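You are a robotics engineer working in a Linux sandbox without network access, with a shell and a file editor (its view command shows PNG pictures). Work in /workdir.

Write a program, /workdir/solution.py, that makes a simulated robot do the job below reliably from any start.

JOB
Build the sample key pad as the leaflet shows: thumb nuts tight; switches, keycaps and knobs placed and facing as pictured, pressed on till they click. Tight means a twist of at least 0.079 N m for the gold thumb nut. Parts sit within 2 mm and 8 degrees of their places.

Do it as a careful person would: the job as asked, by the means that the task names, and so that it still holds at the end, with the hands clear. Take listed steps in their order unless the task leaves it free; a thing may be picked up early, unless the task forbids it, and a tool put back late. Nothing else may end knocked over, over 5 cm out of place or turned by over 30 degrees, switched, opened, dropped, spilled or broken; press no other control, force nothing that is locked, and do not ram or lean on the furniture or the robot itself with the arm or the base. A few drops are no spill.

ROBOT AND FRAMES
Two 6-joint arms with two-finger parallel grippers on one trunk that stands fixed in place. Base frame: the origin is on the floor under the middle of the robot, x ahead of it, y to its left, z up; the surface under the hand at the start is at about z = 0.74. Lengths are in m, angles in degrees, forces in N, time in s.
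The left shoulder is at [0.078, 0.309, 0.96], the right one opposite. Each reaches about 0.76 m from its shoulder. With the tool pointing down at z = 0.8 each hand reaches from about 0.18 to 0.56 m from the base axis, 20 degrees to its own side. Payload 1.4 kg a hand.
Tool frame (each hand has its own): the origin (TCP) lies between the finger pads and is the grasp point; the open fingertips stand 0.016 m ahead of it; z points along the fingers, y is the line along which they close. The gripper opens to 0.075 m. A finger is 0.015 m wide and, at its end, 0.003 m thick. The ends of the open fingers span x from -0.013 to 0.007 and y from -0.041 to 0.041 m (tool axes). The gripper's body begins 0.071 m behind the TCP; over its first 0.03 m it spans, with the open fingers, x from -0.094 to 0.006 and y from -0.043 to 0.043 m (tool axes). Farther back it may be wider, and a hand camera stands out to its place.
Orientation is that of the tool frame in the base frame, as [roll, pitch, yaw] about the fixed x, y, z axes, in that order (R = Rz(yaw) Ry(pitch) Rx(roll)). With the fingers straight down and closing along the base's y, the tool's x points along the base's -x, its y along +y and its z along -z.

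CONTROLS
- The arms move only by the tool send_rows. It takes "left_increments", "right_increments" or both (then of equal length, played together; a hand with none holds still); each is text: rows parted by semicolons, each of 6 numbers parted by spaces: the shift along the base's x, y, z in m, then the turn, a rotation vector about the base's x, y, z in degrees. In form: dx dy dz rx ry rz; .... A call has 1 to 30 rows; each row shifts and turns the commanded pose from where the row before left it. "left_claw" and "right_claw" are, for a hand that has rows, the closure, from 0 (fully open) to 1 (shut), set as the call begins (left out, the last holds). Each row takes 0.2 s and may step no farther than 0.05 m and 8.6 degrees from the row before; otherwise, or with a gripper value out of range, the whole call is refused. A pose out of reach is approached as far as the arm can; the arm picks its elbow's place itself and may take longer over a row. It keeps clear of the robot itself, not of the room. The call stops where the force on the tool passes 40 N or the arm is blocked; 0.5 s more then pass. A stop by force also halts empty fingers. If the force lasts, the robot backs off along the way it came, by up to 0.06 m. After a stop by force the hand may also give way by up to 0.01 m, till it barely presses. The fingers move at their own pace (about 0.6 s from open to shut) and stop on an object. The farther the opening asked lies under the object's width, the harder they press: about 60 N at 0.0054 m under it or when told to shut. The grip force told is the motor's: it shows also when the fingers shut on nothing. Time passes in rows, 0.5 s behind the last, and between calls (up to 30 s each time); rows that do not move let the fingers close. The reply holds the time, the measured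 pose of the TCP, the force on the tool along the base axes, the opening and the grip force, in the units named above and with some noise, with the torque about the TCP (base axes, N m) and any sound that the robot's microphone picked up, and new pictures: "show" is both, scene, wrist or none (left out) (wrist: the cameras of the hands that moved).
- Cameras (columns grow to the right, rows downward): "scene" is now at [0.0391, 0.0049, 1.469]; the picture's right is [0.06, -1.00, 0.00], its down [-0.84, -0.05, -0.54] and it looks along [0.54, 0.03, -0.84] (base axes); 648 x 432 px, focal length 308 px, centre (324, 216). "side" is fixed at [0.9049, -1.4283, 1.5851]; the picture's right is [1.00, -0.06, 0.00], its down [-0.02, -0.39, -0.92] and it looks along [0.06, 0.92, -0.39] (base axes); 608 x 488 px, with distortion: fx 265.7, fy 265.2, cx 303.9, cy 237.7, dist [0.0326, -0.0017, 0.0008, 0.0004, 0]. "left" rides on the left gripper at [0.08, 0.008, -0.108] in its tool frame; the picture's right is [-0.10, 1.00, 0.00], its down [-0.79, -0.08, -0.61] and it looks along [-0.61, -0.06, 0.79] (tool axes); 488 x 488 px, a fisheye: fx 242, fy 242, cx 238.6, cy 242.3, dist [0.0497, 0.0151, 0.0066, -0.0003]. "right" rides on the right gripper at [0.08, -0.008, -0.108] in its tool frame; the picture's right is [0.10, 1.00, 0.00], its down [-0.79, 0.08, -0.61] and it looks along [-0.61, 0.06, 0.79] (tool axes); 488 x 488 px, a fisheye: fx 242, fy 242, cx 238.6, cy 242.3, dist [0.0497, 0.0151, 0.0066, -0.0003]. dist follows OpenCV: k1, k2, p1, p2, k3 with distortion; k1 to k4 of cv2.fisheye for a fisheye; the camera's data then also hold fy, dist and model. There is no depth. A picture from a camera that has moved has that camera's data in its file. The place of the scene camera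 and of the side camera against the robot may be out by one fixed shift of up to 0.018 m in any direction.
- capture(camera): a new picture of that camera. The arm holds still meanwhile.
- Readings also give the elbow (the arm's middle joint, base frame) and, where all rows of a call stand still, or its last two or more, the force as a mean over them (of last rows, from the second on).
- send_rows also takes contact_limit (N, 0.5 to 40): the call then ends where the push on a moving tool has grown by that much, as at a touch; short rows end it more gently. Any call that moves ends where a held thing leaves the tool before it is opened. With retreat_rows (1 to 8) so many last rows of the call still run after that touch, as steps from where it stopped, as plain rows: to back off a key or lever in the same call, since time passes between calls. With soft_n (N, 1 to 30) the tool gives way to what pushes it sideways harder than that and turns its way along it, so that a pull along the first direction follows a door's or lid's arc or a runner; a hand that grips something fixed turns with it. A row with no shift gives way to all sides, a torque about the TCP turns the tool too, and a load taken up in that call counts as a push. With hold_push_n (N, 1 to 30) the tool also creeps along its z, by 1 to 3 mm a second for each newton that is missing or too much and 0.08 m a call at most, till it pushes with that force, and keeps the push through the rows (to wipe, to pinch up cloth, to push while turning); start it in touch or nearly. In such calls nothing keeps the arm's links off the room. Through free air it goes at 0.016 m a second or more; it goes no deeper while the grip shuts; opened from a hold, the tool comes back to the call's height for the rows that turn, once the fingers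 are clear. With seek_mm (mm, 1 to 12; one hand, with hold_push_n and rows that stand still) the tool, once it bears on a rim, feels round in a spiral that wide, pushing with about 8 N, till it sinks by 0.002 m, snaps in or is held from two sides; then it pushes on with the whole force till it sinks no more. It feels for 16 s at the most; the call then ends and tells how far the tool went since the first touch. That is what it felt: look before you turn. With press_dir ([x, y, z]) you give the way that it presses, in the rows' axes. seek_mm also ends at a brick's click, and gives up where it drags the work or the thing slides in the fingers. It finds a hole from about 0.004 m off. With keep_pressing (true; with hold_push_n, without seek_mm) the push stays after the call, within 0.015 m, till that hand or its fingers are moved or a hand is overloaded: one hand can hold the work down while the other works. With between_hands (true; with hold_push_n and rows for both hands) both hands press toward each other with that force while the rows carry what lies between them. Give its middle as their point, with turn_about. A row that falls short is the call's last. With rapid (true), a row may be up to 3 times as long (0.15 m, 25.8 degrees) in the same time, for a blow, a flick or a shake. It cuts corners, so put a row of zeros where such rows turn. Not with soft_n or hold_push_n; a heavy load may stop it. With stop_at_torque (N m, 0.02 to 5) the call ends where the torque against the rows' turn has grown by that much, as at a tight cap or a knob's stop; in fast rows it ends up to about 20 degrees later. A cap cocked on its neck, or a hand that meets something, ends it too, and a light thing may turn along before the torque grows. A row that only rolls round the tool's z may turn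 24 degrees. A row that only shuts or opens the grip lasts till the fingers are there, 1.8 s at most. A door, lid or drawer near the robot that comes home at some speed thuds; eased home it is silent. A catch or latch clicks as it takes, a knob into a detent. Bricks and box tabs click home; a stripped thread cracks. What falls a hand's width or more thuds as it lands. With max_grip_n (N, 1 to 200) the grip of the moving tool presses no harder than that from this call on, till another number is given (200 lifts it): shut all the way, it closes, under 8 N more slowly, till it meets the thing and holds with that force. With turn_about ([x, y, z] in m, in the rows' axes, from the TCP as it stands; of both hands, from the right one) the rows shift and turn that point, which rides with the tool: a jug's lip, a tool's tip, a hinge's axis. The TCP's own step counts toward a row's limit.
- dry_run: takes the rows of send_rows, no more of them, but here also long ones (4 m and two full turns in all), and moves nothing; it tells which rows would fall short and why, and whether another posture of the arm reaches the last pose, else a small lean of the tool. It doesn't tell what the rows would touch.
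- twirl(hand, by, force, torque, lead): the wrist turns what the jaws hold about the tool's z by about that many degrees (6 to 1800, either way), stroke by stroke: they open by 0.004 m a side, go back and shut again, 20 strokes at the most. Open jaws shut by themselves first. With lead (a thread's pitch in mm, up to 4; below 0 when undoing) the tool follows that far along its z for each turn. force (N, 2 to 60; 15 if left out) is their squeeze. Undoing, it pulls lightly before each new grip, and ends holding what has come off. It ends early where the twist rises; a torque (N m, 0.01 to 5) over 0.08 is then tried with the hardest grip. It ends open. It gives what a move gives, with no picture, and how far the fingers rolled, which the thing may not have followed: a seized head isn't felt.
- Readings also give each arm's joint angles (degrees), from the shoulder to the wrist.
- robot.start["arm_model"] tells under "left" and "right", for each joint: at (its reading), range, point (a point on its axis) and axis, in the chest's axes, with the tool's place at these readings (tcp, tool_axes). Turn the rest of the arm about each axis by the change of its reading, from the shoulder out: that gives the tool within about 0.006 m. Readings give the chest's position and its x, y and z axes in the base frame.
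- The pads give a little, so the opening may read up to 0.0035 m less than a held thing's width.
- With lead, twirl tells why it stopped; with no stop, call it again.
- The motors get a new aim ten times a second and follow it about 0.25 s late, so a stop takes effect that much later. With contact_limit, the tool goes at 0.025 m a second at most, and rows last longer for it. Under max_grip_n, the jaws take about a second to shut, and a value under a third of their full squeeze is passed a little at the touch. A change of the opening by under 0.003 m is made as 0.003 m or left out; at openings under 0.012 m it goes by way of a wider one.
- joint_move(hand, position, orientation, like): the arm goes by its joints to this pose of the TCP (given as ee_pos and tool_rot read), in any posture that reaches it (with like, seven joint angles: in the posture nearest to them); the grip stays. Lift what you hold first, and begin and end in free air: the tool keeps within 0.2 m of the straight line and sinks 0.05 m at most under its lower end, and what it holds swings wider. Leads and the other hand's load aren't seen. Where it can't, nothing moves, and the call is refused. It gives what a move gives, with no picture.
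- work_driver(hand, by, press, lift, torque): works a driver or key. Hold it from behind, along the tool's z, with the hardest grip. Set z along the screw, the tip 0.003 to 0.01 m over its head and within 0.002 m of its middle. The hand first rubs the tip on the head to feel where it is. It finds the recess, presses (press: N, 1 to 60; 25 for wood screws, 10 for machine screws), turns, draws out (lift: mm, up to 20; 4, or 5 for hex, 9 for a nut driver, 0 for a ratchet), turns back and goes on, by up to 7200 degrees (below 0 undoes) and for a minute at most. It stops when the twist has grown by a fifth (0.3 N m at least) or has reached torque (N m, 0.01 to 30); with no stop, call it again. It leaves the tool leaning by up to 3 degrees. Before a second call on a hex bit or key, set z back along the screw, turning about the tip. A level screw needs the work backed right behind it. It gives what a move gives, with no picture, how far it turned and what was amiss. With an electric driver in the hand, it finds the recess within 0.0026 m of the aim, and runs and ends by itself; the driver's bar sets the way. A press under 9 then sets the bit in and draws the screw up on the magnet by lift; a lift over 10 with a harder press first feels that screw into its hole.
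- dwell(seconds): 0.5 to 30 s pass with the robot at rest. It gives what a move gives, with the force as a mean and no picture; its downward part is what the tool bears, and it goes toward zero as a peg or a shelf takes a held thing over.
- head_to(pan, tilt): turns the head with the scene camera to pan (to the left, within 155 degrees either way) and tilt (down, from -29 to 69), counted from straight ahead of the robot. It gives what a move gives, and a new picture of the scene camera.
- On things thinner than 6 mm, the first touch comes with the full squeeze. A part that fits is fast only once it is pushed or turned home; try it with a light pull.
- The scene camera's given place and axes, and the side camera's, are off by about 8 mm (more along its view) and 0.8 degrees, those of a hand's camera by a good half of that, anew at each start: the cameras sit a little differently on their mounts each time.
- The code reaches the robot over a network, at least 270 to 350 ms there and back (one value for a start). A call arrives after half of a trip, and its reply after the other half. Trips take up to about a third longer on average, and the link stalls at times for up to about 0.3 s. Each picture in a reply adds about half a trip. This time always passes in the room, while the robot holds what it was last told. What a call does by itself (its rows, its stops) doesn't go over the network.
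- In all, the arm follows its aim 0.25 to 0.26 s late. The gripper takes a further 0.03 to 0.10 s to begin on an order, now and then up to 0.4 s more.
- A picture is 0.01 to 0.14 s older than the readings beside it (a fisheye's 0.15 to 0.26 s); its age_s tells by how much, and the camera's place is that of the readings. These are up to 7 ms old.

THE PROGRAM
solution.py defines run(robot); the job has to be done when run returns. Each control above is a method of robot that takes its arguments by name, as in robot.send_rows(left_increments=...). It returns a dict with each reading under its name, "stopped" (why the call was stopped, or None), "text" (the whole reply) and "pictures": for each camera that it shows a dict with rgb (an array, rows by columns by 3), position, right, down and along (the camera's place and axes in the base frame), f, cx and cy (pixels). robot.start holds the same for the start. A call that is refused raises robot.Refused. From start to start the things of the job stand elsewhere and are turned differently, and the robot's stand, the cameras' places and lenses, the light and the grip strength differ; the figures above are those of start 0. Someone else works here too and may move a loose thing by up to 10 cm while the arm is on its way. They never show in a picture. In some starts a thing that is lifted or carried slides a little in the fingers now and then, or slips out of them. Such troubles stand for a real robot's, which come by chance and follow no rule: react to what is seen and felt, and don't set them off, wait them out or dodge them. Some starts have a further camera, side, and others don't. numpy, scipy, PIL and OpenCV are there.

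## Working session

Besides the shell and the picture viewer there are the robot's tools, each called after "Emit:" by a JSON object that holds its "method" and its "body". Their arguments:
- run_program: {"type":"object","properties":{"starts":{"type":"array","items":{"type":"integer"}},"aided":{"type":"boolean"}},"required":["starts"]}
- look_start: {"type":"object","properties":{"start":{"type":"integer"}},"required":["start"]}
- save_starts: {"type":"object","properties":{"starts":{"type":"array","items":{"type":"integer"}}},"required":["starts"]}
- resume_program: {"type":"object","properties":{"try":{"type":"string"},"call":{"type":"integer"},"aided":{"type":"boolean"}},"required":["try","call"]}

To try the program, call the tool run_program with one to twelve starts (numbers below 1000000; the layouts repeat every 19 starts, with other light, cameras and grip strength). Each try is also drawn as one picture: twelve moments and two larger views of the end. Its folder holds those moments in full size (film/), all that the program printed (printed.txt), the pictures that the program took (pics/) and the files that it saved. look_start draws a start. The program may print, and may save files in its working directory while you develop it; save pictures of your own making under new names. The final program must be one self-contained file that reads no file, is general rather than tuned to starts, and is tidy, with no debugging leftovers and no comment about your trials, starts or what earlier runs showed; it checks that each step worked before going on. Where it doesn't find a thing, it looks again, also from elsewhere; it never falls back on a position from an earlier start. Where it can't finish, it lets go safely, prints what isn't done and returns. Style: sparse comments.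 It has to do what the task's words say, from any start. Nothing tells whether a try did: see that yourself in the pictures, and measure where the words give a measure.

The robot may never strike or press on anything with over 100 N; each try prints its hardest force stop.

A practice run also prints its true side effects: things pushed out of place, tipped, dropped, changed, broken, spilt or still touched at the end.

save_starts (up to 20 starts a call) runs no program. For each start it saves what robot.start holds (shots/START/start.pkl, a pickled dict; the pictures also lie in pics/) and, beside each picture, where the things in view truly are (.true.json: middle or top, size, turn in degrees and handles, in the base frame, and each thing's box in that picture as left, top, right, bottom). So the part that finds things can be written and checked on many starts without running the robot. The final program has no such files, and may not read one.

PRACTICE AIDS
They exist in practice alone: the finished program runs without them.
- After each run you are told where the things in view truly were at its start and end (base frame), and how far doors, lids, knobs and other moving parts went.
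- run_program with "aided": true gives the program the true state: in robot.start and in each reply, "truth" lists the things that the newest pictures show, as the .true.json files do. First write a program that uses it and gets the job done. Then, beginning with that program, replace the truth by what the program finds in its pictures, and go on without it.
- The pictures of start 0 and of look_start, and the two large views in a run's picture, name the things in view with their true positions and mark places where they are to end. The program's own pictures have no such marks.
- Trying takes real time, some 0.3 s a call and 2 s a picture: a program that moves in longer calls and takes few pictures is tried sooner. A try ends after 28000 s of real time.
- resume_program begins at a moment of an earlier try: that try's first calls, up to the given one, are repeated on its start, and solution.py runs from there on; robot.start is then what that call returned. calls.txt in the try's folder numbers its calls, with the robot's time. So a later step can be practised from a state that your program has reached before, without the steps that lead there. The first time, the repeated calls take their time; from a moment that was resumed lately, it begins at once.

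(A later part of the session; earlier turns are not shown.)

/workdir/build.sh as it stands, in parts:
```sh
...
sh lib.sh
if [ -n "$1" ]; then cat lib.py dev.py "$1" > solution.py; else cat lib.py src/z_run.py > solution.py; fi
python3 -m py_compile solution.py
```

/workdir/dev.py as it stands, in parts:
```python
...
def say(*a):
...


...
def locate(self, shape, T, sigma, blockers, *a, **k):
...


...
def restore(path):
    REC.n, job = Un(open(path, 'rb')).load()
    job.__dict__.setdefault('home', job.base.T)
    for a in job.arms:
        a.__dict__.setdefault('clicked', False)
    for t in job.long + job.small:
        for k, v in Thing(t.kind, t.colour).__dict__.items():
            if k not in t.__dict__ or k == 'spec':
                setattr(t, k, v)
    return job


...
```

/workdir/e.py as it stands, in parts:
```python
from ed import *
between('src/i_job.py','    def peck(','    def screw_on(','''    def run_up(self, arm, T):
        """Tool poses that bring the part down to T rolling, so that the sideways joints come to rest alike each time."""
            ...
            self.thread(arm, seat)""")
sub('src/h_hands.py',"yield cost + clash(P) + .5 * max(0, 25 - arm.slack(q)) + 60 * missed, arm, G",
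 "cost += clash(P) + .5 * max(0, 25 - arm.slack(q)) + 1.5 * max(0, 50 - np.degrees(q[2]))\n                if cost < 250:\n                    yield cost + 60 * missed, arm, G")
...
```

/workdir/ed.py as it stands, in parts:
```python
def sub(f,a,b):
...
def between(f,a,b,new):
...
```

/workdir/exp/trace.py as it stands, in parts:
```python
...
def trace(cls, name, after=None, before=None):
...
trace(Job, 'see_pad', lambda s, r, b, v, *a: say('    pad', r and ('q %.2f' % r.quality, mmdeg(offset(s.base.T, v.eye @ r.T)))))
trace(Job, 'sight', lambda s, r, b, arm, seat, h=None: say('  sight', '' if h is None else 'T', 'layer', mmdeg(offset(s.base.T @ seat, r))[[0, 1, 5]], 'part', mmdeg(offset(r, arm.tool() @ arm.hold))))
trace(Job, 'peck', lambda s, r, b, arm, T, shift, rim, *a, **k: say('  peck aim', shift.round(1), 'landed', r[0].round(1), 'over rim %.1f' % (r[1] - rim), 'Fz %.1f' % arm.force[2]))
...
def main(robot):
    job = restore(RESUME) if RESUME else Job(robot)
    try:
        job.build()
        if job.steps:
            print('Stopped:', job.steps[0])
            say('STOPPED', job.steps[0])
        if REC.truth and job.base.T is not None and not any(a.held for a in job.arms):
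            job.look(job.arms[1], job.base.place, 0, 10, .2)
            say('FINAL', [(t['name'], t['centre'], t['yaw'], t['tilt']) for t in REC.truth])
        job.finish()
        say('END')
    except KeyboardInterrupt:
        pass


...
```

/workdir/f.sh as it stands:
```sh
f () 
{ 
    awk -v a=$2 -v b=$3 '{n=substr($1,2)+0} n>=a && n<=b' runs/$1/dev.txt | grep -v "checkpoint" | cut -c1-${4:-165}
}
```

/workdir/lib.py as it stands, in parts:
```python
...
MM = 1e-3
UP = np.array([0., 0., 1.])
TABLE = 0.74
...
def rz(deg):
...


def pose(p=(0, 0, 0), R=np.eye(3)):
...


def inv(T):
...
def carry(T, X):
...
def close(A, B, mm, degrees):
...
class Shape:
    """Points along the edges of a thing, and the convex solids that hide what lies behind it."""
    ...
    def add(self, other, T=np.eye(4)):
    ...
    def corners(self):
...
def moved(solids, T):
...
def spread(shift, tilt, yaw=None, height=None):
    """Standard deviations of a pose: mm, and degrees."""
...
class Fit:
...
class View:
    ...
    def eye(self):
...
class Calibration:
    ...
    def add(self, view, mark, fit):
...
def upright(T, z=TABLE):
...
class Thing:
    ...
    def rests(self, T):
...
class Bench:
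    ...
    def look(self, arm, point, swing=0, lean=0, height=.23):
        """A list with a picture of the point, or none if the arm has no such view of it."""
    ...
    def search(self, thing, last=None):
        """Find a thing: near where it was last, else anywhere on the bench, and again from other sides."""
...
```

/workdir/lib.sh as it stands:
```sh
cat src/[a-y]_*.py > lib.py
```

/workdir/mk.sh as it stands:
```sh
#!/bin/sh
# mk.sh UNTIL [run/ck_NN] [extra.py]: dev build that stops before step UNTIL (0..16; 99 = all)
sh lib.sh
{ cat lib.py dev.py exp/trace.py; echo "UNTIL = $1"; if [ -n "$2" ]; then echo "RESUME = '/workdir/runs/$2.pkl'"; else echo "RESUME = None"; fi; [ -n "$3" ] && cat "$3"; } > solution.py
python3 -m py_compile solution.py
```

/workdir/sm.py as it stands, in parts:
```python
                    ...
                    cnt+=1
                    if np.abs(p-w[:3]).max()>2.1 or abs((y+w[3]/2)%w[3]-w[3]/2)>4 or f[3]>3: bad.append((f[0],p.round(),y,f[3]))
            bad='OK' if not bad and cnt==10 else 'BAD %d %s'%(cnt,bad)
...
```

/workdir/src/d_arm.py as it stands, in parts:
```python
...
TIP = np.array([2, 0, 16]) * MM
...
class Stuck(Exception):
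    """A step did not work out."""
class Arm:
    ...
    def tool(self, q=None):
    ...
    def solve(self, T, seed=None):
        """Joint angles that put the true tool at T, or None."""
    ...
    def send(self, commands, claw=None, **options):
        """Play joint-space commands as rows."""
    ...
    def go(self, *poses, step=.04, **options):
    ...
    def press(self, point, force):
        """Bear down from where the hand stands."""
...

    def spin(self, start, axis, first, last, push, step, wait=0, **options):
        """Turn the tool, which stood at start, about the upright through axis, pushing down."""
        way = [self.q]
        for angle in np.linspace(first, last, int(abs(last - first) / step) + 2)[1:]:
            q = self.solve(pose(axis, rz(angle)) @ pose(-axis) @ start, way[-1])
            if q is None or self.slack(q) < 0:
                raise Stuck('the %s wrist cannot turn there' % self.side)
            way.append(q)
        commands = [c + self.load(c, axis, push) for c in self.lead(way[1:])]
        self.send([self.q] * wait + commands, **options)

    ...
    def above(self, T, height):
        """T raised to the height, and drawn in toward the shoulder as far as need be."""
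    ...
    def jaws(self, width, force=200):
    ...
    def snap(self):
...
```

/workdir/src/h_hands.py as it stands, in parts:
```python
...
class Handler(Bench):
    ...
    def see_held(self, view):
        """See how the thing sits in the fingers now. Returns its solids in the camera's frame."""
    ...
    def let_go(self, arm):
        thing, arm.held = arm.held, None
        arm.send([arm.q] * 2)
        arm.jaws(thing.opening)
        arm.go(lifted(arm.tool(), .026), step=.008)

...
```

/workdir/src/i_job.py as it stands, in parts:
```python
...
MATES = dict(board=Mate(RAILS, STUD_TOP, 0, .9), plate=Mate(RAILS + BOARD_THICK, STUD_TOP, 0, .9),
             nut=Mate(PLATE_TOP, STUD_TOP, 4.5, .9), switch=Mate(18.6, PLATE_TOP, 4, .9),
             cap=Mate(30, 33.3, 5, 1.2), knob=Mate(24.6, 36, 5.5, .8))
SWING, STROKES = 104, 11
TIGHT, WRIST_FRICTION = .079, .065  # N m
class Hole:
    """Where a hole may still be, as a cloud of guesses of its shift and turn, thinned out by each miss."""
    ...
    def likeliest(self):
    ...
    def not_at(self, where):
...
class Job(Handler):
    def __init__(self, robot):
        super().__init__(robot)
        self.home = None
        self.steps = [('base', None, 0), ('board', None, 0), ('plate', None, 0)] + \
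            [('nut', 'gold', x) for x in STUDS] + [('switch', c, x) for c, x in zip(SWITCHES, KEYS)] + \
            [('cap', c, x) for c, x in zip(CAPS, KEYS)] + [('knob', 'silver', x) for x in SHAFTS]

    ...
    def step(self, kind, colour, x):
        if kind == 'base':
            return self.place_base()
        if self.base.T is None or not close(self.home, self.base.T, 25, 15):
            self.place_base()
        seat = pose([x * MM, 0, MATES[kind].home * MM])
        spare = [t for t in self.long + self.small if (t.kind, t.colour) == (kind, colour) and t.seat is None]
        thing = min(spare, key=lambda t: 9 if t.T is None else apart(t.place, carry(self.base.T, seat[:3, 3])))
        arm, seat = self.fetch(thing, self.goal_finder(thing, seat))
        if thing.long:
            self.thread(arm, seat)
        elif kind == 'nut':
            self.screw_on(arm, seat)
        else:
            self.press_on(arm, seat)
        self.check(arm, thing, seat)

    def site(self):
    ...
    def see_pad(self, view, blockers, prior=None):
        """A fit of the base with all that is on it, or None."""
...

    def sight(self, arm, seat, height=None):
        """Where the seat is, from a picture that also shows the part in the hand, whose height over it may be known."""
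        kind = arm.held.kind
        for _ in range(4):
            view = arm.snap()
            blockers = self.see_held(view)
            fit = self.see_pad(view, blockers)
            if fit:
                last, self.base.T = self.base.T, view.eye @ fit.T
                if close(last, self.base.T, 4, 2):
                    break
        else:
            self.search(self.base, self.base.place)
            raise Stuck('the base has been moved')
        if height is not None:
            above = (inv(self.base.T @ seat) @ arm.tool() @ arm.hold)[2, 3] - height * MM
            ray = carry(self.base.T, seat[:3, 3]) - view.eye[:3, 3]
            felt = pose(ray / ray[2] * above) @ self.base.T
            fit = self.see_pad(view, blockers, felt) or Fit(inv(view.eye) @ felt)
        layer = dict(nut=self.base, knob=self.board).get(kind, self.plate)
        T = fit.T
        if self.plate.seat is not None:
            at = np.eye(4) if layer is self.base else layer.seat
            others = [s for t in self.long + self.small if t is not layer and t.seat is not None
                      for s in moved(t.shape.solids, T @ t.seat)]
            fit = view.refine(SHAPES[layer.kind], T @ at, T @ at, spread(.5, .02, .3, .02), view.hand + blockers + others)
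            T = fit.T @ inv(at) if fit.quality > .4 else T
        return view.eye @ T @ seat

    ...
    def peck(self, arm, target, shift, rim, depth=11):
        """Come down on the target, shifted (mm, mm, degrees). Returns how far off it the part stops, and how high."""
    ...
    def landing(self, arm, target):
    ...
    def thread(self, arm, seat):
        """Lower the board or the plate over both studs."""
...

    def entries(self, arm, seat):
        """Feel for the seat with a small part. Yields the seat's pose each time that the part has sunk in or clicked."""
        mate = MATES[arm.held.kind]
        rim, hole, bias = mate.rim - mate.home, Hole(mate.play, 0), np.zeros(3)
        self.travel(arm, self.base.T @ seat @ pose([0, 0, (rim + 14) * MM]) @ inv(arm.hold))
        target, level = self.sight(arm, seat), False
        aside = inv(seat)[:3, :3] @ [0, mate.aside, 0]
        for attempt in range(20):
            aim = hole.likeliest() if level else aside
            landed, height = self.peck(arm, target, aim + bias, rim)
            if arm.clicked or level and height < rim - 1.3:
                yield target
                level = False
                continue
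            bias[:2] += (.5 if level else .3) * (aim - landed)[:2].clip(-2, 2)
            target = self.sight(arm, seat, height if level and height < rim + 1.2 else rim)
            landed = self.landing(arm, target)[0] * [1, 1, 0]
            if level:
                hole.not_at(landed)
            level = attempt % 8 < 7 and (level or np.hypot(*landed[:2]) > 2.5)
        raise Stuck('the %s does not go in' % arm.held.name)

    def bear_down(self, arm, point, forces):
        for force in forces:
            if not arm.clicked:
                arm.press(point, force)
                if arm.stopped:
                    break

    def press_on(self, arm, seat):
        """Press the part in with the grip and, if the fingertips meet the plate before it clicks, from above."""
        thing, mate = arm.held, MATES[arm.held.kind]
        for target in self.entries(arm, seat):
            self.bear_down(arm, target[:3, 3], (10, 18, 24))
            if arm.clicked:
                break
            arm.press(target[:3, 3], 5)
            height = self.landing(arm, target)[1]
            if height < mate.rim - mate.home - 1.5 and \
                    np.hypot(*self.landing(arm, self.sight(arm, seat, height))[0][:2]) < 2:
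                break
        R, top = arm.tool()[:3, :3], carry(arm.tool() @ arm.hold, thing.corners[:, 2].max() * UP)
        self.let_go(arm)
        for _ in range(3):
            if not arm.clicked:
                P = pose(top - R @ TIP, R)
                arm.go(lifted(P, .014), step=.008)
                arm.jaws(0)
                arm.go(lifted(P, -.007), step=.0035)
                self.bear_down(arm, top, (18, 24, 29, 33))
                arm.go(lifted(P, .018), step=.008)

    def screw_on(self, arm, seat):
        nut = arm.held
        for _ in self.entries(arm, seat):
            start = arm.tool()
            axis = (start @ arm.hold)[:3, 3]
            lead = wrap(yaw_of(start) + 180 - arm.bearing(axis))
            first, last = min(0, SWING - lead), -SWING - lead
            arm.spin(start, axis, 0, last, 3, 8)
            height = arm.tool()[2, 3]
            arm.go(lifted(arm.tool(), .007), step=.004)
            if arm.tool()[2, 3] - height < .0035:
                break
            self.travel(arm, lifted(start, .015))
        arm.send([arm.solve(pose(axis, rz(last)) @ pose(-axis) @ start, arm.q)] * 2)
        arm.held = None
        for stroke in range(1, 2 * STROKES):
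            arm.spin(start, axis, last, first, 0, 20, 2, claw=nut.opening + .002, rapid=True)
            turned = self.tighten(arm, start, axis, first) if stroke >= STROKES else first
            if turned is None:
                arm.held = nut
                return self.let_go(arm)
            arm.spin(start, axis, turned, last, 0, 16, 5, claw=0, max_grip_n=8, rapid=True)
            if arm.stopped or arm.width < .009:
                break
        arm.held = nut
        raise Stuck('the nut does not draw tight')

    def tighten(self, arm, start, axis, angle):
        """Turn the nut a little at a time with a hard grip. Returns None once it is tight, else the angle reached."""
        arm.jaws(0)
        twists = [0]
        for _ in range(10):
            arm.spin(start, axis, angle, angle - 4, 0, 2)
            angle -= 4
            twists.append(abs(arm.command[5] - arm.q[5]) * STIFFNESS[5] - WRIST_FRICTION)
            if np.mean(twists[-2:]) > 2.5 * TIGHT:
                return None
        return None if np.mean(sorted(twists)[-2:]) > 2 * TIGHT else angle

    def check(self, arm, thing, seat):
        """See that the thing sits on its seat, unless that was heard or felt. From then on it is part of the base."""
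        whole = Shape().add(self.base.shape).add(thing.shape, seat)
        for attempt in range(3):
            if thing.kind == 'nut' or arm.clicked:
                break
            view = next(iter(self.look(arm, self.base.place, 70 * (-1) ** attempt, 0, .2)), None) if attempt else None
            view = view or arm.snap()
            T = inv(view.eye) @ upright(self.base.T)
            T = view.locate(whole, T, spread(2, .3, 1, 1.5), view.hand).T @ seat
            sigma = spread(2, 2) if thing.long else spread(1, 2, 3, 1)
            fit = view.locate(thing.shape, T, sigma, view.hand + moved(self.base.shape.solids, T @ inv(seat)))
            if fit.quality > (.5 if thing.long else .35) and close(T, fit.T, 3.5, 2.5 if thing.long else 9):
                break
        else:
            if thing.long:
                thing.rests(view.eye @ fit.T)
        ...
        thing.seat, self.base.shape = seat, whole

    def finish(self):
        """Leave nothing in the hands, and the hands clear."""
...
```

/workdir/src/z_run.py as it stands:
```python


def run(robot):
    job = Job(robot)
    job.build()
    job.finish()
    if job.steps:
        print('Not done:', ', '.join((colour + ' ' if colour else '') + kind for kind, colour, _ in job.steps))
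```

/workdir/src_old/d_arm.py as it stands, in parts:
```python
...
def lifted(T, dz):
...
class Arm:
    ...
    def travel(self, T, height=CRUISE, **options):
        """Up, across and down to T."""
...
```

```bash
cd /workdir; cat > ft.py <<'E'
# first touches by kind
import sys,glob,re,collections
D=collections.defaultdict(list); N=collections.defaultdict(list)
for d in sorted(sum([glob.glob('/workdir/runs/%s_*'%r) for r in sys.argv[1:]],[])):
    kind=None
    for l in open(d+'/dev.txt'):
        if 'STEP' in l:
            kind=l.split('STEP ')[1].split()[0]; first=True; N[kind].append(0)
        m=re.search(r'over rim (\S+)',l)
        if m:
            N[kind][-1]+=1
            if first: D[kind].append(float(m.group(1))); first=False
for k in D: print(k,sorted(D[k]),'pecks',sorted(collections.Counter(N[k]).items()))
E
python3 ft.py 046; sed -n 1,180p src/b_shapes.py | grep -n "SHAPES\|def \|=" | tail -60
```

```text
board [-7.5, -7.3, -7.0, -6.2, -5.8, -5.8, -5.8, -5.7, -5.5, -4.8, -3.0, -0.8] pecks [(0, 1), (1, 10), (2, 1), (3, 1)]
plate [-7.6, -7.1, -6.7, -6.4, -6.2, -6.0, -5.1, -1.7, -1.4, -1.1, -1.1, -0.8, -0.7] pecks [(0, 1), (1, 7), (2, 3), (3, 2), (4, 1)]
nut [-1.9, -1.9, -1.7, -1.5, -1.1, -1.1, -1.1, -1.0, -1.0, -0.7, -0.6, -0.5, -0.5, -0.4, -0.3, -0.2, -0.2, -0.2, -0.1, 0.2, 0.2, 0.8, 1.0] pecks [(0, 14), (2, 10), (3, 8), (4, 3), (5, 2)]
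switch [-2.8, -1.3, -1.2, -1.1, -1.1, -1.0, -1.0, -0.7, -0.6, -0.6, -0.5, -0.5, -0.5, -0.5, -0.4, -0.4, -0.4, -0.3, -0.3, -0.3, -0.2, -0.2, -0.2, -0.1, -0.1, -0.0, -0.0, -0.0, 0.1, 0.1, 0.1, 0.4, 0.4, 0.4, 0.5, 0.7, 1.0] pecks [(0, 17), (2, 29), (3, 5), (5, 2), (10, 1)]
cap [-2.5, -1.6, -0.7, -0.6, -0.4, -0.3, -0.2, -0.2, -0.1, -0.1, -0.0, 0.1, 0.1, 0.1, 0.1, 0.2, 0.3, 0.3, 0.3, 0.4, 0.5, 0.6, 0.8, 1.0, 1.0, 1.0, 1.1, 1.1, 1.2, 1.3, 1.4, 5.8] pecks [(2, 28), (3, 3), (5, 1)]
knob [-8.7, -7.6, -1.7, -1.4, -1.1, -1.0, -0.7, -0.6, -0.3, -0.2, -0.2, -0.1, 0.1, 0.2, 0.3, 1.1] pecks [(2, 12), (3, 2), (4, 1), (16, 1)]
68:        self.solids += moved(other.solids, T)
71:    def corners(self):
75:def moved(solids, T):
76:    R = T[:3, :3]
80:def hidden(solids, X, grow=0.):
82:    out, rays = np.zeros(len(X), bool), unit(X)
84:        axis = unit(V.mean(0))
85:        cone = np.arccos((unit(V) @ axis).min()) + .05
86:        i = np.flatnonzero(~out & (rays @ axis > np.cos(cone)))
87:        slope = X[i] @ A.T
88:        t = (b + grow) / np.where(np.abs(slope) < 1e-12, 1e-12, slope)
89:        out[i] = np.where(slope < 0, t, 0).max(1).clip(0) < np.where(slope >= 0, t, 1).min(1).clip(None, 1)
93:def depths(solids, X, grow):
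95:    out = []
97:        slope = X @ A.T + 1e-12
98:        t = (b + grow) / slope
99:        enter, leave = np.where(slope < 0, t, 0).max(1), np.where(slope > 0, t, 9).min(1)
104:STUDS, SHAFTS = (-85, 85), (28, 56)
105:KEYS = tuple(-58 + 19.05 * k for k in range(4))
106:DECK, RAILS, STUD_TOP = 12, 16, 30
107:BOARD_THICK, PLATE_THICK, SHAFT_TOP = 1.6, 5, 19.6
108:PLATE_TOP = RAILS + BOARD_THICK + PLATE_THICK
111:def base_shape():
112:    s = Shape().prism(2, DECK, rounded(189.4, 49.8, 5), smooth=True)
115:        s.prism(DECK, RAILS, circle(9.5, x, n=6))
116:        s.prism(RAILS, STUD_TOP - .5, circle(4, x, n=12), smooth=True)
120:def board_shape():
121:    s = Shape().prism(0, BOARD_THICK, square(186, 44), soft=(0,))
123:        s.mark(BOARD_THICK, circle(4.7, x, n=8)).mark(BOARD_THICK, circle(9.4, x, n=16))
125:        s.mark(BOARD_THICK, circle(3.5, x, n=8)).mark(BOARD_THICK, circle(8.2, x, n=16))
127:        s.prism(BOARD_THICK, 7.6, square(12, x=x))
128:        s.prism(7.6, SHAFT_TOP - .5, circle(5.9, x, n=12), smooth=True)
132:def plate_shape():
133:    s = Shape().prism(0, PLATE_THICK, square(188, 46), solid=False)
134:    holes = sorted([(x, 4.6) for x in STUDS] + [(x, 14.3) for x in KEYS] + [(x, 14.7) for x in SHAFTS])
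136:        s.mark(PLATE_THICK, square(size, x=x) if size > 5 else circle(size, x, n=8))
139:    ends = [-94] + [x + side * size / 2 for x, size in holes for side in (-1, 1)] + [94]
140:    bars = [square(b - a, 16, (a + b) / 2) for a, b in zip(ends[::2], ends[1::2])]
141:    bars += [square(188, 15.8, 0, side * 15.1) for side in (-1, 1)]
142:    bars += [square(6, 6, x, side * 5.3) for x in STUDS for side in (-1, 1)]
144:        s.prism(0, PLATE_THICK, bar, edges=False)
148:def switch_shape():
149:    s = Shape(1).prism(0, 4, square(13.7))
150:    s.loft((4, square(15.4)), (8.7, square(15.4)), (10.8, square(13.6)), soft=(1,))
154:def cap_shape():
155:    return Shape(1).loft((0, square(17.9)), (7, square(17.9)), (10.3, square(14.5)), soft=(1,))
158:def nut_shape():
159:    return Shape(1).prism(0, 13.6, circle(13.5, n=32), smooth=True)
162:def knob_shape():
163:    return Shape(1).loft((0, circle(18, n=40)), (15.2, circle(17.9, n=40)), (16, circle(16.2, n=40)),
164:                         smooth=True, soft=(1,))
167:def hand_shape(width, edges=False):
169:    s = Shape(1)
171:        def ring(z, far, near, thick):
173:        knee, root = ring(-10.8, -25.6, 6.5, 7.6), ring(-30, -32.7, 7.1, 14.8)
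174:        s.loft(knee, ring(16, -5.3, 6.5, 2.7), edges=edges, smooth=True, soft=(0, 1))
175:        s.loft(root, knee, edges=False).loft(ring(-66, -80, 10, 34), root, edges=False)
176:    return s.prism(-200, -55, square(108, 150, -42), edges=False)
179:SHAPES = dict(base=base_shape(), board=board_shape(), plate=plate_shape(), switch=switch_shape(),
180:              cap=cap_shape(), nut=nut_shape(), knob=knob_shape())
```

```bash
cd /workdir; a=$(grep "checkpoint 13" runs/046_start92/dev.txt | sed 's/\[//;s/ .*//'); python3 pk.py 046_start92 $a $((a+120)) | head -70
```

```text
493 === STEP knob silver 28  
503  sight layer [0.2 -0.1 0. ] part [1.1 2.1 24.6 0.1 0.6 0.5]  
504  peck aim [0. 5.5 0. ] ld [-1.2 2.1 -0.1] h -8.7 Fz 2.3  TRUE -0 -0 1 yaw 240 tilt 1
505  sight T layer [5.4 -0.3 0.1] part [-5.5 0.8 11.4 -0.9 0.4 -0.6]  
506  peck aim [0.3 0.5 0. ] ld [-4.7 -0.6 -0. ] h -0.6 Fz 5.4  TRUE 1 -1 1 yaw 241 tilt 1
507  sight T layer [5.1 -0.3 0. ] part [-5. 0.2 10.8 -0.1 1.2 0.1]  
508  peck aim [1.3 0.8 0. ] ld [-4.9 0.3 -0.2] h -0.4 Fz 6.7  TRUE 1 -1 1 yaw 241 tilt 1
509  sight T layer [4.9 -0.3 0.1] part [-4.7 0.3 11.1 0. 1.2 -0.2]  
510  peck aim [2.3 0.6 0. ] ld [-4.8 0.3 -0.1] h -0.5 Fz 6.2  TRUE 1 -1 1 yaw 241 tilt 2
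511  sight T layer [4.4 -0.3 0. ] part [-4.2 0.3 10.9 0. 1.3 -0.1]  
512  peck aim [3.3 0.4 0. ] ld [-3.8 -0.4 -0.2] h -0.4 Fz 5.5  TRUE 1 -1 1 yaw 241 tilt 2
513  sight T layer [4.7 -0.3 0.1] part [-4.5 0.2 11. 0. 1.5 -0.1]  
514  peck aim [4.3 0.6 0. ] ld [-4.3 0.2 0.1] h -0.4 Fz 6.0  TRUE 1 -1 1 yaw 241 tilt 2
515  sight T layer [4.9 -0.2 0.1] part [-4.8 0.3 11. -0. 1.9 0.1]  
516  peck aim [5.3 0.4 0. ] ld [-4.6 0.2 -0. ] h -0.3 Fz 6.8  TRUE 0 -1 1 yaw 241 tilt 2
517  sight T layer [5.1 -0.2 0.1] part [-5. 0.2 11.2 0.2 2. 0. ]  
518  peck aim [6.3 0.3 0. ] ld [-3.2 1.2 -0.1] h 8.9 Fz 11.0  TRUE 2 -1 11 yaw 241 tilt 3
519  sight T layer [-0.2 0. 0.2] part [2.6 -0. 11.5 0.7 2.5 -0.4]  
520  peck aim [7.4 5.3 0. ] ld [7.4 3.3 -0.2] h 0.5 Fz 7.4  TRUE 7 2 11 yaw 241 tilt 0
521  sight T layer [-0.4 0.1 -0.1] part [8.1 3.2 11.7 -0.1 -0.2 0.1]  
522  peck aim [6.7 0.3 0. ] ld [8.1 -0.2 -0.1] h -0.0 Fz 6.9  TRUE 8 -2 11 yaw 241 tilt 0
523  sight T layer [-0.4 -0. 0.1] part [8.4 -0.5 11.6 0. -0.5 -0.1]  
524  peck aim [5.7 0.4 0. ] ld [7.5 -0.4 -0.2] h 0.5 Fz 7.8  TRUE 7 -2 11 yaw 241 tilt 0
525  sight T layer [0.1 -0.1 0. ] part [7.1 -0.9 11.9 0.1 0. -0.2]  
526  peck aim [4.7 0.5 0. ] ld [6.5 -0.9 -0.4] h 0.7 Fz 6.6  TRUE 6 -2 11 yaw 241 tilt 0
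527  sight T layer [0. -0.1 0. ] part [6.5 -0.8 12. -0. -0.2 -0.3]  
528  peck aim [3.7 1. 0. ] ld [4.9 -0.6 -0.4] h 0.4 Fz 7.4  TRUE 4 -1 11 yaw 241 tilt 0
529  sight T layer [-0.1 -0. 0.1] part [5.1 -0.5 11.8 0.1 -0.1 -0.5]  
530  peck aim [2.7 1.2 0. ] ld [3.7 0. -0.2] h 0.3 Fz 6.4  TRUE 3 -1 11 yaw 241 tilt 0
531  sight T layer [0. -0. 0.] part [3.6 0.7 11.7 -0.1 -0.1 -0.1]  
532  peck aim [1.7 1.2 0. ] ld [1.2 -1.2 -0.2] h 0.4 Fz 8.9  TRUE 1 -3 11 yaw 241 tilt 1
533  sight T layer [0. 0. 0.2] part [1.2 -2. 11.8 -0.3 0.1 -0.4]  
534  peck aim [1. 1.9 0. ] ld [-0.3 -0.3 -0.3] h -8.9 Fz 3.5  TRUE -1 -1 1 yaw 241 tilt 0
535  press 10 Fz 11.0 moved [-1.3 -0.4 -1.5]  TRUE -1 -1 1 yaw 241 tilt 0
536  >> send_rows heard: snap  
536  press 18 Fz 18.9 moved [-1.2 -1. -1.8]  TRUE -1 -1 0 yaw 241 tilt 0
539 === STEP knob silver 56  
548  sight layer [0.3 -0. 0.1] part [1.4 -0.2 22.9 0.4 0.5 1. ]  
549  peck aim [5.5 0. 0. ] ld [5. -0.3 0.1] h -0.3 Fz 6.4  TRUE 1 2 11 yaw 107 tilt 0
550  sight T layer [0.2 0.2 0.1] part [3.1 -1.6 11.5 -0.5 -0.1 -0.2]  
551  peck aim [0.1 0. 0. ] ld [-0.4 0.4 -0.1] h -9.4 Fz 1.9  TRUE -1 -1 1 yaw 107 tilt 0
552  press 10 Fz 11.7 moved [-1.1 -0.3 -1.7]  TRUE -1 -1 1 yaw 107 tilt 0
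553  press 18 Fz 18.9 moved [-0.8 -0.1 -1. ]  TRUE -1 -1 1 yaw 107 tilt 0
554  press 24 Fz 24.7 moved [-1.7 -0.8 -0.9]  TRUE -1 -1 1 yaw 107 tilt 0
555  press 5 Fz 7.9 moved [1.5 -0.3 2.8]  TRUE -1 -1 1 yaw 107 tilt 0
556  sight T layer [0. 0. 0.] part [-0.3 0.7 1.2 0.3 0. -0.1]  
563  press 18 Fz 19.2 moved [-1.6 0.1 -2.5]  TRUE -1 -1 1 yaw 108 tilt 2
564  >> send_rows heard: snap  
564  press 24 Fz 25.3 moved [-1. 0.4 -2.5]  TRUE -1 -1 0 yaw 108 tilt 0
```

```bash
cd /workdir; grep -H "over rim" runs/046_*/dev.txt | grep -E "aim \[ ?-?[0-9.]+ +-?[3-9]\.[0-9]? .*over rim -[3-9]" | cut -c1-150; grep -c . runs/046_start92/dev.txt
```

```text
runs/046_start85/dev.txt:[537 1186s]   peck aim [0.  5.5 0. ] landed [-2.   2.3 -0.1] over rim -7.6 Fz 0.0
runs/046_start92/dev.txt:[504 1040s]   peck aim [0.  5.5 0. ] landed [-1.2  2.1 -0.1] over rim -8.7 Fz 2.3
504
```

```bash
cd /workdir; . ./f.sh; a=$(grep -n "left the tool" runs/046_start79/dev.txt | head -1 | sed 's/^[0-9]*:\[//;s/ .*//'); f 046_start79 $((a-32)) $((a+3)) 150; python3 sm.py 046 0
```

```text
[230 471s]     held q ['0.56', '0.61'] [-0.   0.   0.3  0.   0.   0. ]
[230 471s]   grip True w 13.0 off [ 2.1  0.   0.5 -0.  -0.1 -0. ]
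[233 480s]     held q ['0.61', '0.61'] [ 0.1 -0.1 -0.2  0.  -0.  -0. ]
[233 480s]     pad ('q 0.60', array([-1.1, -0.1,  0.3, -0. ,  0.1, -0.2]))
[233 480s]   sight  layer [-0.1 -0.1  0.1] part [ 0.3  1.2 19.3  0.2  0.1 -0. ]
[234 484s]   peck aim [-3.2 -3.2  0. ] landed [-3.7 -2.5 -0.2] over rim -1.0 Fz 7.2
[235 484s]     held q ['0.50', '0.52'] [ 0.1  0.2 -0.2 -0.  -0.  -0. ]
[235 484s]     pad ('q 0.57', array([ 0.3, -0.3, -1. ,  0. , -0.1, -0.2]))
[235 484s]     pad ('q 0.56', array([-0.6, -0.1, -0.3, -0. , -0.1,  0. ]))
[235 484s]   sight T layer [-0.1 -0.1  0.2] part [-3.9 -2.8  7.2 -0.2  0.5 -0.2]
[236 488s]   peck aim [ 0.1 -0.2  0. ] landed [-0.2  2.3 -0.1] over rim -0.5 Fz 9.3
[237 488s]     held q ['0.54', '0.57'] [-0.2 -0.3 -0.1  0.  -0.  -0. ]
[237 488s]     pad ('q 0.58', array([ 0.1,  0.2, -0.3, -0. ,  0.2,  0. ]))
[237 488s]     pad ('q 0.58', array([ 0.2,  0.1,  0.4, -0. , -0.1,  0. ]))
[237 488s]   sight T layer [-0.3 -0.1  0.1] part [ 0.2  2.   6.7  0.6  0.9 -0. ]
[238 492s]   peck aim [ 0.2 -1.4  0. ] landed [-0.6 -0.5 -0.4] over rim -3.2 Fz 5.5
[239 499s]   spin 0 -214 lag 0.3 Tz 0.01 w 13.0 at [ 4.  -6.1  0.4]
[243 510s]   spin -6 -214 lag 0.6 Tz 0.02 w 13.7 at [ 1.8 -5.8 -0.6]
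[245 518s]   spin -6 -214 lag 0.4 Tz 0.05 w 13.2 at [ 1.2 -5.  -0.3]
[247 526s]   spin -6 -214 lag 0.5 Tz 0.01 w 13.2 at [ 1.5 -4.9 -0.2]
[249 534s]   spin -6 -214 lag 0.4 Tz 0.03 w 13.2 at [ 1.3 -5.  -2.1]
[251 542s]   spin -6 -214 lag 0.3 Tz 0.0 w 13.2 at [ 1.9 -4.8 -0.5]
[253 551s]   spin -6 -214 lag 0.7 Tz 0.02 w 13.2 at [ 1.4 -4.6 -1.9]
[255 559s]   spin -6 -214 lag 0.4 Tz 0.03 w 13.4 at [ 1.9 -6.2 -0.2]
[257 567s]   spin -6 -214 lag 0.2 Tz 0.01 w 13.2 at [ 1.5 -4.7 -1.8]
[259 575s]   spin -6 -214 lag 0.3 Tz 0.01 w 13.2 at [ 1.6 -5.1 -0.7]
[261 583s]    >> send_rows stopped in row 19 (right hand): the held thing left the tool; the commanded pose is now the measured one
[262 584s]   spin -6 -214 lag -0.0 Tz 0.02 w 0.5 at [  6.9 -13.9  -2.2]
[262 584s]   STUCK the nut does not draw tight
[262 584s]   SEARCH gold nut
start 79 (L3) 1790s BAD 10 [('plain silver knob', array([126., 211.,  -7.]), 154.0, 0), ('plain silver knob', array([-66., 289.,  -7.]), -83.0, 0), ('white back keycap', array([-171.,   15.,  -10.]), 127.0, 0), ('green p grips 6 | 1p 1p 4p/-1.3,-1.9(17) 3p/0.3,-0.0(11)
start 80 (L4) 1198s OK grips 21 | 1p 1p 5p/-1.3,-1.7(15) 2p/1.6,1.5(21) 3p/18N 2p/24N 2p/24N 10p/18N 2p/10N 2p/18N 2p/18N 2p/18N 4p/18N 2p/24N
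start 82 (L6) 1096s OK grips 18 | 1p 2p 3p/-1.4,-1.7(16) 3p/-1.5,-1.7(19) 2p/24N 2p/24N 2p/24N 2p/18N 2p/24N 2p/24N 2p/24N 2p/18N 2p/18N 3p/24N
start 84 (L8) 749s BAD 10 [('plain silver knob', array([ 323., -250.,   -7.]), 86.0, 0), ('plain silver knob', array([ 105., -289.,   -7.]), -83.0, 0), ('white back keycap', array([ -97., -148.,  -10.]), -112.0, 0), ('g grips 10 | 1p 3p 2p/-1.5,-1.8(17) 3p/-1.5,-1.7(18) 2p/18N 2p/18N 2p/18N
start 85 (L9) 1223s OK grips 18 | 1p 1p 3p/-1.4,-1.7(16) 3p/1.6,1.8(18) 5p/24N 2p/24N 5p/24N 2p/24N 2p/24N 2p/18N 2p/18N 3p/10N 2p/18N 3p/24N
start 86 (L10) 1160s BAD 10 [('green play keycap', array([ -35., -133.,  -10.]), -35.0, 180)] grips 19 | 1p 3p 2p/-1.4,-1.7(16) 2p/-1.5,-2.0(15) 2p/18N 2p/24N 2p/18N 2p/24N 2p/24N 2p/33N 2p/10N 2p/18N 2p/18N 2p/24N
start 87 (L11) 1180s OK grips 20 | 1p 1p 2p/-1.3,-1.8(20) 2p/-1.6,-1.6(18) 3p/18N 2p/24N 2p/24N 2p/10N 2p/18N 3p/33N 5p/10N 2p/24N 2p/18N 2p/24N
start 89 (L13) 1109s OK grips 20 | 1p 4p 2p/0.9,1.4(21) 3p/-1.5,-1.7(17) 2p/18N 2p/18N 2p/18N 2p/24N 2p/24N 2p/24N 2p/18N 2p/24N 2p/18N 2p/18N
start 90 (L14) 1237s OK grips 20 | 1p 2p 3p/-1.5,-1.8(13) 4p/1.5,1.6(17) 2p/5N 3p/18N 2p/24N 3p/18N 2p/24N 2p/18N 2p/18N 2p/18N 2p/18N 2p/18N
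start 91 (L15) 889s BAD 10 [('plain silver knob', array([100., 235.,  -7.]), 96.0, 0), ('plain silver knob', array([196., 203.,  -7.]), 91.0, 0), ('white back keycap', array([-76., 242., -10.]), -16.0, 0), ('green play k grips 10 | 1p 2p 2p/-1.6,-1.7(15) 2p/1.4,1.8(20) 2p/24N 2p/24N
start 92 (L16) 1172s OK grips 19 | 3p 1p 2p/-1.6,-1.6(15) 5p/-1.5,-1.7(16) 2p/24N 2p/10N 2p/18N 3p/18N 2p/18N 2p/18N 3p/24N 2p/24N 16p/18N 2p/24N
start 94 (L18) 607s BAD 10 [('gold thumb nut', array([-113.,  125.,   -8.]), 69.0, 90), ('plain silver knob', array([134.,  28.,  -7.]), -66.0, 0), ('plain silver knob', array([219., -68.,  -7.]), 224.0, 0), ('white back grips 7 | 2p 2p 4p/-1.4,-1.6(15)
```

```bash
cd /workdir; cp -r src src_046; cat > e1.py <<'E'
from ed import *
J='src/i_job.py'
between(J,"    def sight(self, arm, seat, height=None):","        layer = dict(nut",'''    def sight(self, arm, seat, *heights):
        """Where the seat is, from a picture that also shows the part in the hand.

        The first of the heights (mm) that the picture bears out is taken as the part's true one over the seat.
        """
        kind = arm.held.kind
        for _ in range(4):
            view = arm.snap()
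            blockers = self.see_held(view)
            fit = self.see_pad(view, blockers)
            if fit:
                last, self.base.T = self.base.T, view.eye @ fit.T
                if close(last, self.base.T, 4, 2):
                    break
        else:
            self.search(self.base, self.base.place)
            raise Stuck('the base has been moved')
        seen = self.landing(arm, self.base.T @ seat)[1]
        height = next((h for h in heights if abs(h - seen) < DOUBT), None)
        if height is not None:
            ray = carry(self.base.T, seat[:3, 3]) - view.eye[:3, 3]
            felt = pose(ray / ray[2] * (seen - height) * MM) @ self.base.T
            fit = self.see_pad(view, blockers, felt) or Fit(inv(view.eye) @ felt)
''')
sub(J,"SWING, STROKES = 104, 11","DOUBT = 3.6  # mm by which a picture may misjudge a height\nSWING, STROKES = 104, 11")
between(J,"    def entries(self, arm, seat):","    def bear_down",'''    def entries(self, arm, seat):
        """Feel for the seat with a small part. Yields the seat's pose each time that the part has sunk in or clicked."""
        kind = arm.held.kind
        mate, axes = MATES[kind], inv(seat)[:3, :3]
        rim, hole, bias = mate.rim - mate.home, Hole(mate.play, 0), np.zeros(3)
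        shy = axes[:, 0] * (kind == 'cap')  # away from the cap before it
        self.travel(arm, self.base.T @ seat @ pose([0, 0, (rim + 14) * MM]) @ inv(arm.hold))
        target, level = self.sight(arm, seat), False
        for attempt in range(20):
            aim = hole.likeliest() + .3 * shy if level else axes[:, 1] * mate.aside + 1.8 * shy
            landed, height = self.peck(arm, target, aim + bias, rim)
            if arm.clicked or height < rim - (1.3 if level else DOUBT):
                yield target
                level = False
                continue
            bias[:2] = (bias + (.5 if level else .3) * (aim - landed).clip(-2, 2))[:2].clip(-3, 3)
            target = self.sight(arm, seat, *([height, rim] if level and height < rim + 1.2 else [rim, height]))
            landed, height = self.landing(arm, target)
            if height > rim + 2:
                bias += .6 * shy
            elif level:
                hole.not_at(landed * [1, 1, 0])
            level = attempt % 8 < 7 and (level or abs(height - rim) < 1.2 and np.hypot(*landed[:2]) > 2.5)
        raise Stuck('the %s does not go in' % arm.held.name)

''')
between(J,"    def press_on(self, arm, seat):","    def screw_on",'''    def press_on(self, arm, seat):
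        """Press the part in with the grip and, if the fingertips meet the plate before it clicks, from above."""
        thing, mate = arm.held, MATES[arm.held.kind]
        for target in self.entries(arm, seat):
            self.bear_down(arm, target[:3, 3], (10, 18, 24))
            if arm.clicked:
                break
            arm.press(target[:3, 3], 5)
            landed, height = self.landing(arm, self.sight(arm, seat, self.landing(arm, target)[1]))
            if height < mate.rim - mate.home - 1.5 and np.hypot(*landed[:2]) < 2:
                break
        R, top = arm.tool()[:3, :3], carry(arm.tool() @ arm.hold, thing.corners[:, 2].max() * UP)
        self.let_go(arm)
        for _ in range(3):
            if not arm.clicked:
                P = pose(top - R @ TIP, R)
                arm.go(lifted(P, .014), step=.008)
                arm.jaws(0)
                arm.go(lifted(P, -.007), step=.0035)
                self.bear_down(arm, top, (18, 24, 29, 33))
                arm.relax()
                arm.go(lifted(P, .018), step=.008)
        if not arm.clicked:
            self.search(thing, top * [1, 1, 0] + TABLE * UP)
            raise Stuck('the %s has not clicked' % thing.name)

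''')
between(J,"        arm.send([arm.solve(pose(axis, rz(last))","    def tighten",'''        arm.send([arm.solve(pose(axis, rz(last)) @ pose(-axis) @ start, arm.q)] * 2)
        start = start @ pose([(inv(start) @ [*axis, 1])[0] + .001, 0, 0])  # the nut in the middle of the pads
        arm.held = None
        for stroke in range(1, 3 * STROKES):
            arm.spin(start, axis, last, first, 0, 20, 2, claw=nut.opening + .002, rapid=True)
            turned = self.tighten(arm, start, axis, first) if stroke >= STROKES else first
            if turned is None:
                break
            arm.spin(start, axis, turned, last, 0, 16, 5, claw=0, max_grip_n=8, rapid=True)
            if arm.stopped or arm.width < .009:
                arm.jaws(nut.opening + .012)
                arm.go(pose(axis, rz(last)) @ pose(-axis) @ start, step=.004)
        else:
            self.flaws.append('a nut is not tight')
        arm.held = nut
        self.let_go(arm)

''')
sub(J,"        self.home = None\n","        self.home, self.flaws = None, []\n")
between(J,"    def check(self, arm, thing, seat):","    def finish",'''    def check(self, arm, thing, seat):
        """See that the board or the plate lies flat on its seat."""
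        whole = Shape().add(self.base.shape).add(thing.shape, seat)
        for attempt in range(3):
            view = next(iter(self.look(arm, self.base.place, 70 * (-1) ** attempt, 0, .2)), None) if attempt else None
            view = view or arm.snap()
            T = inv(view.eye) @ upright(self.base.T)
            T = view.locate(whole, T, spread(2, .3, 1, 1.5), view.hand).T @ seat
            fit = view.locate(thing.shape, T, spread(2, 2), view.hand + moved(self.base.shape.solids, T @ inv(seat)))
            if fit.quality > .5 and close(T, fit.T, 3.5, 2.5):
                return
        thing.rests(view.eye @ fit.T)
        raise Stuck('the %s does not sit right' % thing.name)

''')
sub(J,'''            self.thread(arm, seat)
''','''            self.thread(arm, seat)
            self.check(arm, thing, seat)
''')
sub(J,'''            self.press_on(arm, seat)
        self.check(arm, thing, seat)
''','''            self.press_on(arm, seat)
        thing.seat, self.base.shape = seat, Shape().add(self.base.shape).add(thing.shape, seat)
''')
sub('src/d_arm.py','''    def spin(self''','''    def relax(self):
        """Take the push off gently, so that the hand does not spring back."""
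        steps = 2 + int(np.abs(self.command - self.q)[:3].max() > np.radians(2)) * 4
        self.send([self.q + (1 - s) ** 2 * (self.command - self.q) for s in np.linspace(0, 1, steps + 1)[1:]])

    def spin(self''')
sub('src/h_hands.py',"        arm.send([arm.q] * 2)\n        arm.jaws(thing.opening)","        arm.relax()\n        arm.jaws(thing.opening)")
sub('src/z_run.py',"""    if job.steps:
        print('Not done:', ', '.join((colour + ' ' if colour else '') + kind for kind, colour, _ in job.steps))
""","""    left = job.flaws + [(colour + ' ' if colour else '') + kind for kind, colour, _ in job.steps]
    if left:
        print('Not done:', ', '.join(left))
""")
T='exp/trace.py'
sub(T,"lambda s, r, b, arm, seat, h=None: say('  sight', '' if h is None else 'T',","lambda s, r, b, arm, seat, *h: say('  sight', 'T' if h else '', 'vis %.1f' % s.landing(arm, s.base.T @ seat)[1],")
sub('dev.py',"    job.__dict__.setdefault('home', job.base.T)\n","    job.__dict__.setdefault('home', job.base.T)\n    job.__dict__.setdefault('flaws', [])\n")
sub('sm.py',"if np.abs(p-w[:3]).max()>2.1 or","if np.abs(p-w[:3]).max()>2.1 or abs(p[2]-w[2])>.6 or")
E
python3 e1.py; cat ed.py; sh mk.sh 99; grep -h "checkpoint" runs/046_start87/dev.txt runs/046_start79/dev.txt runs/046_start84/dev.txt runs/046_start91/dev.txt runs/046_start94/dev.txt | tr '\n' ' '; python3 sm.py 046 0 | cut -c1-150
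```

```text
def sub(f,a,b):
    f='/workdir/'+f; s=open(f).read(); assert s.count(a)==1,(f,a,s.count(a)); open(f,'w').write(s.replace(a,b))
def between(f,a,b,new):
    f='/workdir/'+f; s=open(f).read(); assert s.count(a)==1,(f,a,s.count(a)); i=s.index(a); j=s.index(b,i+1) if b else len(s); open(f,'w').write(s[:i]+new+s[j:])
[0 0s] checkpoint 00 [80 157s] checkpoint 01 [132 249s] checkpoint 02 [153 290s] checkpoint 03 [202 425s] checkpoint 04 [249 554s] checkpoint 05 [288 623s] checkpoint 06 [310 671s] checkpoint 07 [365 779s] checkpoint 08 [383 814s] checkpoint 09 [416 880s] checkpoint 10 [464 971s] checkpoint 11 [505 1050s] checkpoint 12 [524 1092s] checkpoint 13 [543 1135s] checkpoint 14 [564 1174s] checkpoint 15 [0 0s] checkpoint 00 [68 127s] checkpoint 01 [127 239s] checkpoint 02 [148 274s] checkpoint 03 [198 415s] checkpoint 04 [0 0s] checkpoint 00 [97 183s] checkpoint 01 [148 273s] checkpoint 02 [170 316s] checkpoint 03 [216 448s] checkpoint 04 [266 583s] checkpoint 05 [296 638s] checkpoint 06 [316 678s] checkpoint 07 [347 739s] checkpoint 08 [0 0s] checkpoint 00 [83 164s] checkpoint 01 [144 282s] checkpoint 02 [213 404s] checkpoint 03 [276 566s] checkpoint 04 [342 735s] checkpoint 05 [366 786s] checkpoint 06 [394 836s] checkpoint 07 [0 0s] checkpoint 00 [83 181s] checkpoint 01 [146 302s] checkpoint 02 [205 401s] checkpoint 03 [254 549s] checkpoint 04 start 79 (L3) 1790s BAD 10 [('plain silver knob', array([126., 211.,  -7.]), 154.0, 0), ('plain silver knob', array([-66., 289.,  -7.]), -83.0, 0), ('
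start 80 (L4) 1198s OK grips 21 | 1p 1p 5p/-1.3,-1.7(15) 2p/1.6,1.5(21) 3p/18N 2p/24N 2p/24N 10p/18N 2p/10N 2p/18N 2p/18N 2p/18N 4p/18N 2p/24N
start 82 (L6) 1096s OK grips 18 | 1p 2p 3p/-1.4,-1.7(16) 3p/-1.5,-1.7(19) 2p/24N 2p/24N 2p/24N 2p/18N 2p/24N 2p/24N 2p/24N 2p/18N 2p/18N 3p/24N
start 84 (L8) 749s BAD 10 [('plain silver knob', array([ 323., -250.,   -7.]), 86.0, 0), ('plain silver knob', array([ 105., -289.,   -7.]), -83.0, 0)
start 85 (L9) 1223s OK grips 18 | 1p 1p 3p/-1.4,-1.7(16) 3p/1.6,1.8(18) 5p/24N 2p/24N 5p/24N 2p/24N 2p/24N 2p/18N 2p/18N 3p/10N 2p/18N 3p/24N
start 86 (L10) 1160s BAD 10 [('green play keycap', array([ -35., -133.,  -10.]), -35.0, 180)] grips 19 | 1p 3p 2p/-1.4,-1.7(16) 2p/-1.5,-2.0(15) 2p/18
start 87 (L11) 1180s BAD 10 [('green play keycap', array([-40.,  -0.,  21.]), 0.0, 0)] grips 20 | 1p 1p 2p/-1.3,-1.8(20) 2p/-1.6,-1.6(18) 3p/18N 2p/24
start 89 (L13) 1109s OK grips 20 | 1p 4p 2p/0.9,1.4(21) 3p/-1.5,-1.7(17) 2p/18N 2p/18N 2p/18N 2p/24N 2p/24N 2p/24N 2p/18N 2p/24N 2p/18N 2p/18N
start 90 (L14) 1237s OK grips 20 | 1p 2p 3p/-1.5,-1.8(13) 4p/1.5,1.6(17) 2p/5N 3p/18N 2p/24N 3p/18N 2p/24N 2p/18N 2p/18N 2p/18N 2p/18N 2p/18N
start 91 (L15) 889s BAD 10 [('plain silver knob', array([100., 235.,  -7.]), 96.0, 0), ('plain silver knob', array([196., 203.,  -7.]), 91.0, 0), ('wh
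start 92 (L16) 1172s OK grips 19 | 3p 1p 2p/-1.6,-1.6(15) 5p/-1.5,-1.7(16) 2p/24N 2p/10N 2p/18N 3p/18N 2p/18N 2p/18N 3p/24N 2p/24N 16p/18N 2p/24N
start 94 (L18) 607s BAD 10 [('gold thumb nut', array([-113.,  125.,   -8.]), 69.0, 90), ('plain silver knob', array([134.,  28.,  -7.]), -66.0, 0), ('
```

```bash
cd /workdir; sh mk.sh 6 046_start79/ck_04
```

```text
(no output)
```

Emit:
{"method": "resume_program", "body": {"try": "046_start79", "call": 198, "aided": true}}

```text
start 79: the program ran to its end; ended at 741 s after 148 calls; force stops 0; side effects: none; picture: runs/047_start79/film.png
truly, at the start (base frame, m): key pad base middle [0.475, 0.132, 0.755], turned -82.0 degrees; key pad board middle [0.347, 0.288, 0.75], turned -68.0 degrees; switch plate middle [0.515, 0.35, 0.758], turned -92.0 degrees; gold thumb nut middle [0.397, 0.109, 0.747], turned -91.0 degrees; plain silver knob middle [0.571, -0.11, 0.748], turned 73.0 degrees; gold thumb nut middle [0.572, -0.048, 0.747], turned 154.0 degrees; plain silver knob middle [0.618, 0.091, 0.748], turned -164.0 degrees; red key switch middle [0.26, -0.146, 0.748], turned -67.0 degrees; brown key switch middle [0.301, -0.062, 0.748], turned -121.0 degrees; blue key switch middle [0.603, 0.044, 0.748], turned -10.0 degrees; yellow key switch middle [0.395, -0.219, 0.748], turned -109.0 degrees; white back keycap middle [0.331, 0.152, 0.745], turned 46.0 degrees; green play keycap middle [0.285, 0.0, 0.745], turned -143.0 degrees; orange pause keycap middle [0.543, 0.004, 0.745], turned 100.0 degrees; grey skip keycap middle [0.305, 0.097, 0.745], turned -178.0 degrees; leaflet middle [0.784, 0.234, 0.873], turned -78.0 degrees
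truly, at the end (base frame, m): key pad base middle [0.34, -0.02, 0.755], turned -83.0 degrees; key pad board middle [0.34, -0.02, 0.766], turned -83.0 degrees; switch plate middle [0.34, -0.019, 0.76], turned -83.0 degrees; gold thumb nut middle [0.329, 0.064, 0.77], turned -73.0 degrees; plain silver knob middle [0.571, -0.11, 0.748], turned 73.0 degrees; gold thumb nut middle [0.351, -0.104, 0.77], turned -95.0 degrees; plain silver knob middle [0.618, 0.091, 0.748], turned -164.0 degrees; red key switch middle [0.333, 0.038, 0.766], turned 7.0 degrees; brown key switch middle [0.301, -0.062, 0.748], turned -121.0 degrees; blue key switch middle [0.603, 0.044, 0.748], turned -10.0 degrees; yellow key switch middle [0.395, -0.219, 0.748], turned -109.0 degrees; white back keycap middle [0.331, 0.152, 0.745], turned 46.0 degrees; green play keycap middle [0.285, 0.0, 0.745], turned -143.0 degrees; orange pause keycap middle [0.543, 0.004, 0.745], turned 100.0 degrees; grey skip keycap middle [0.305, 0.097, 0.745], turned -178.0 degrees
calls 346 pictures 41 sim 740.3 MB 149 cpu 11 real 468
```

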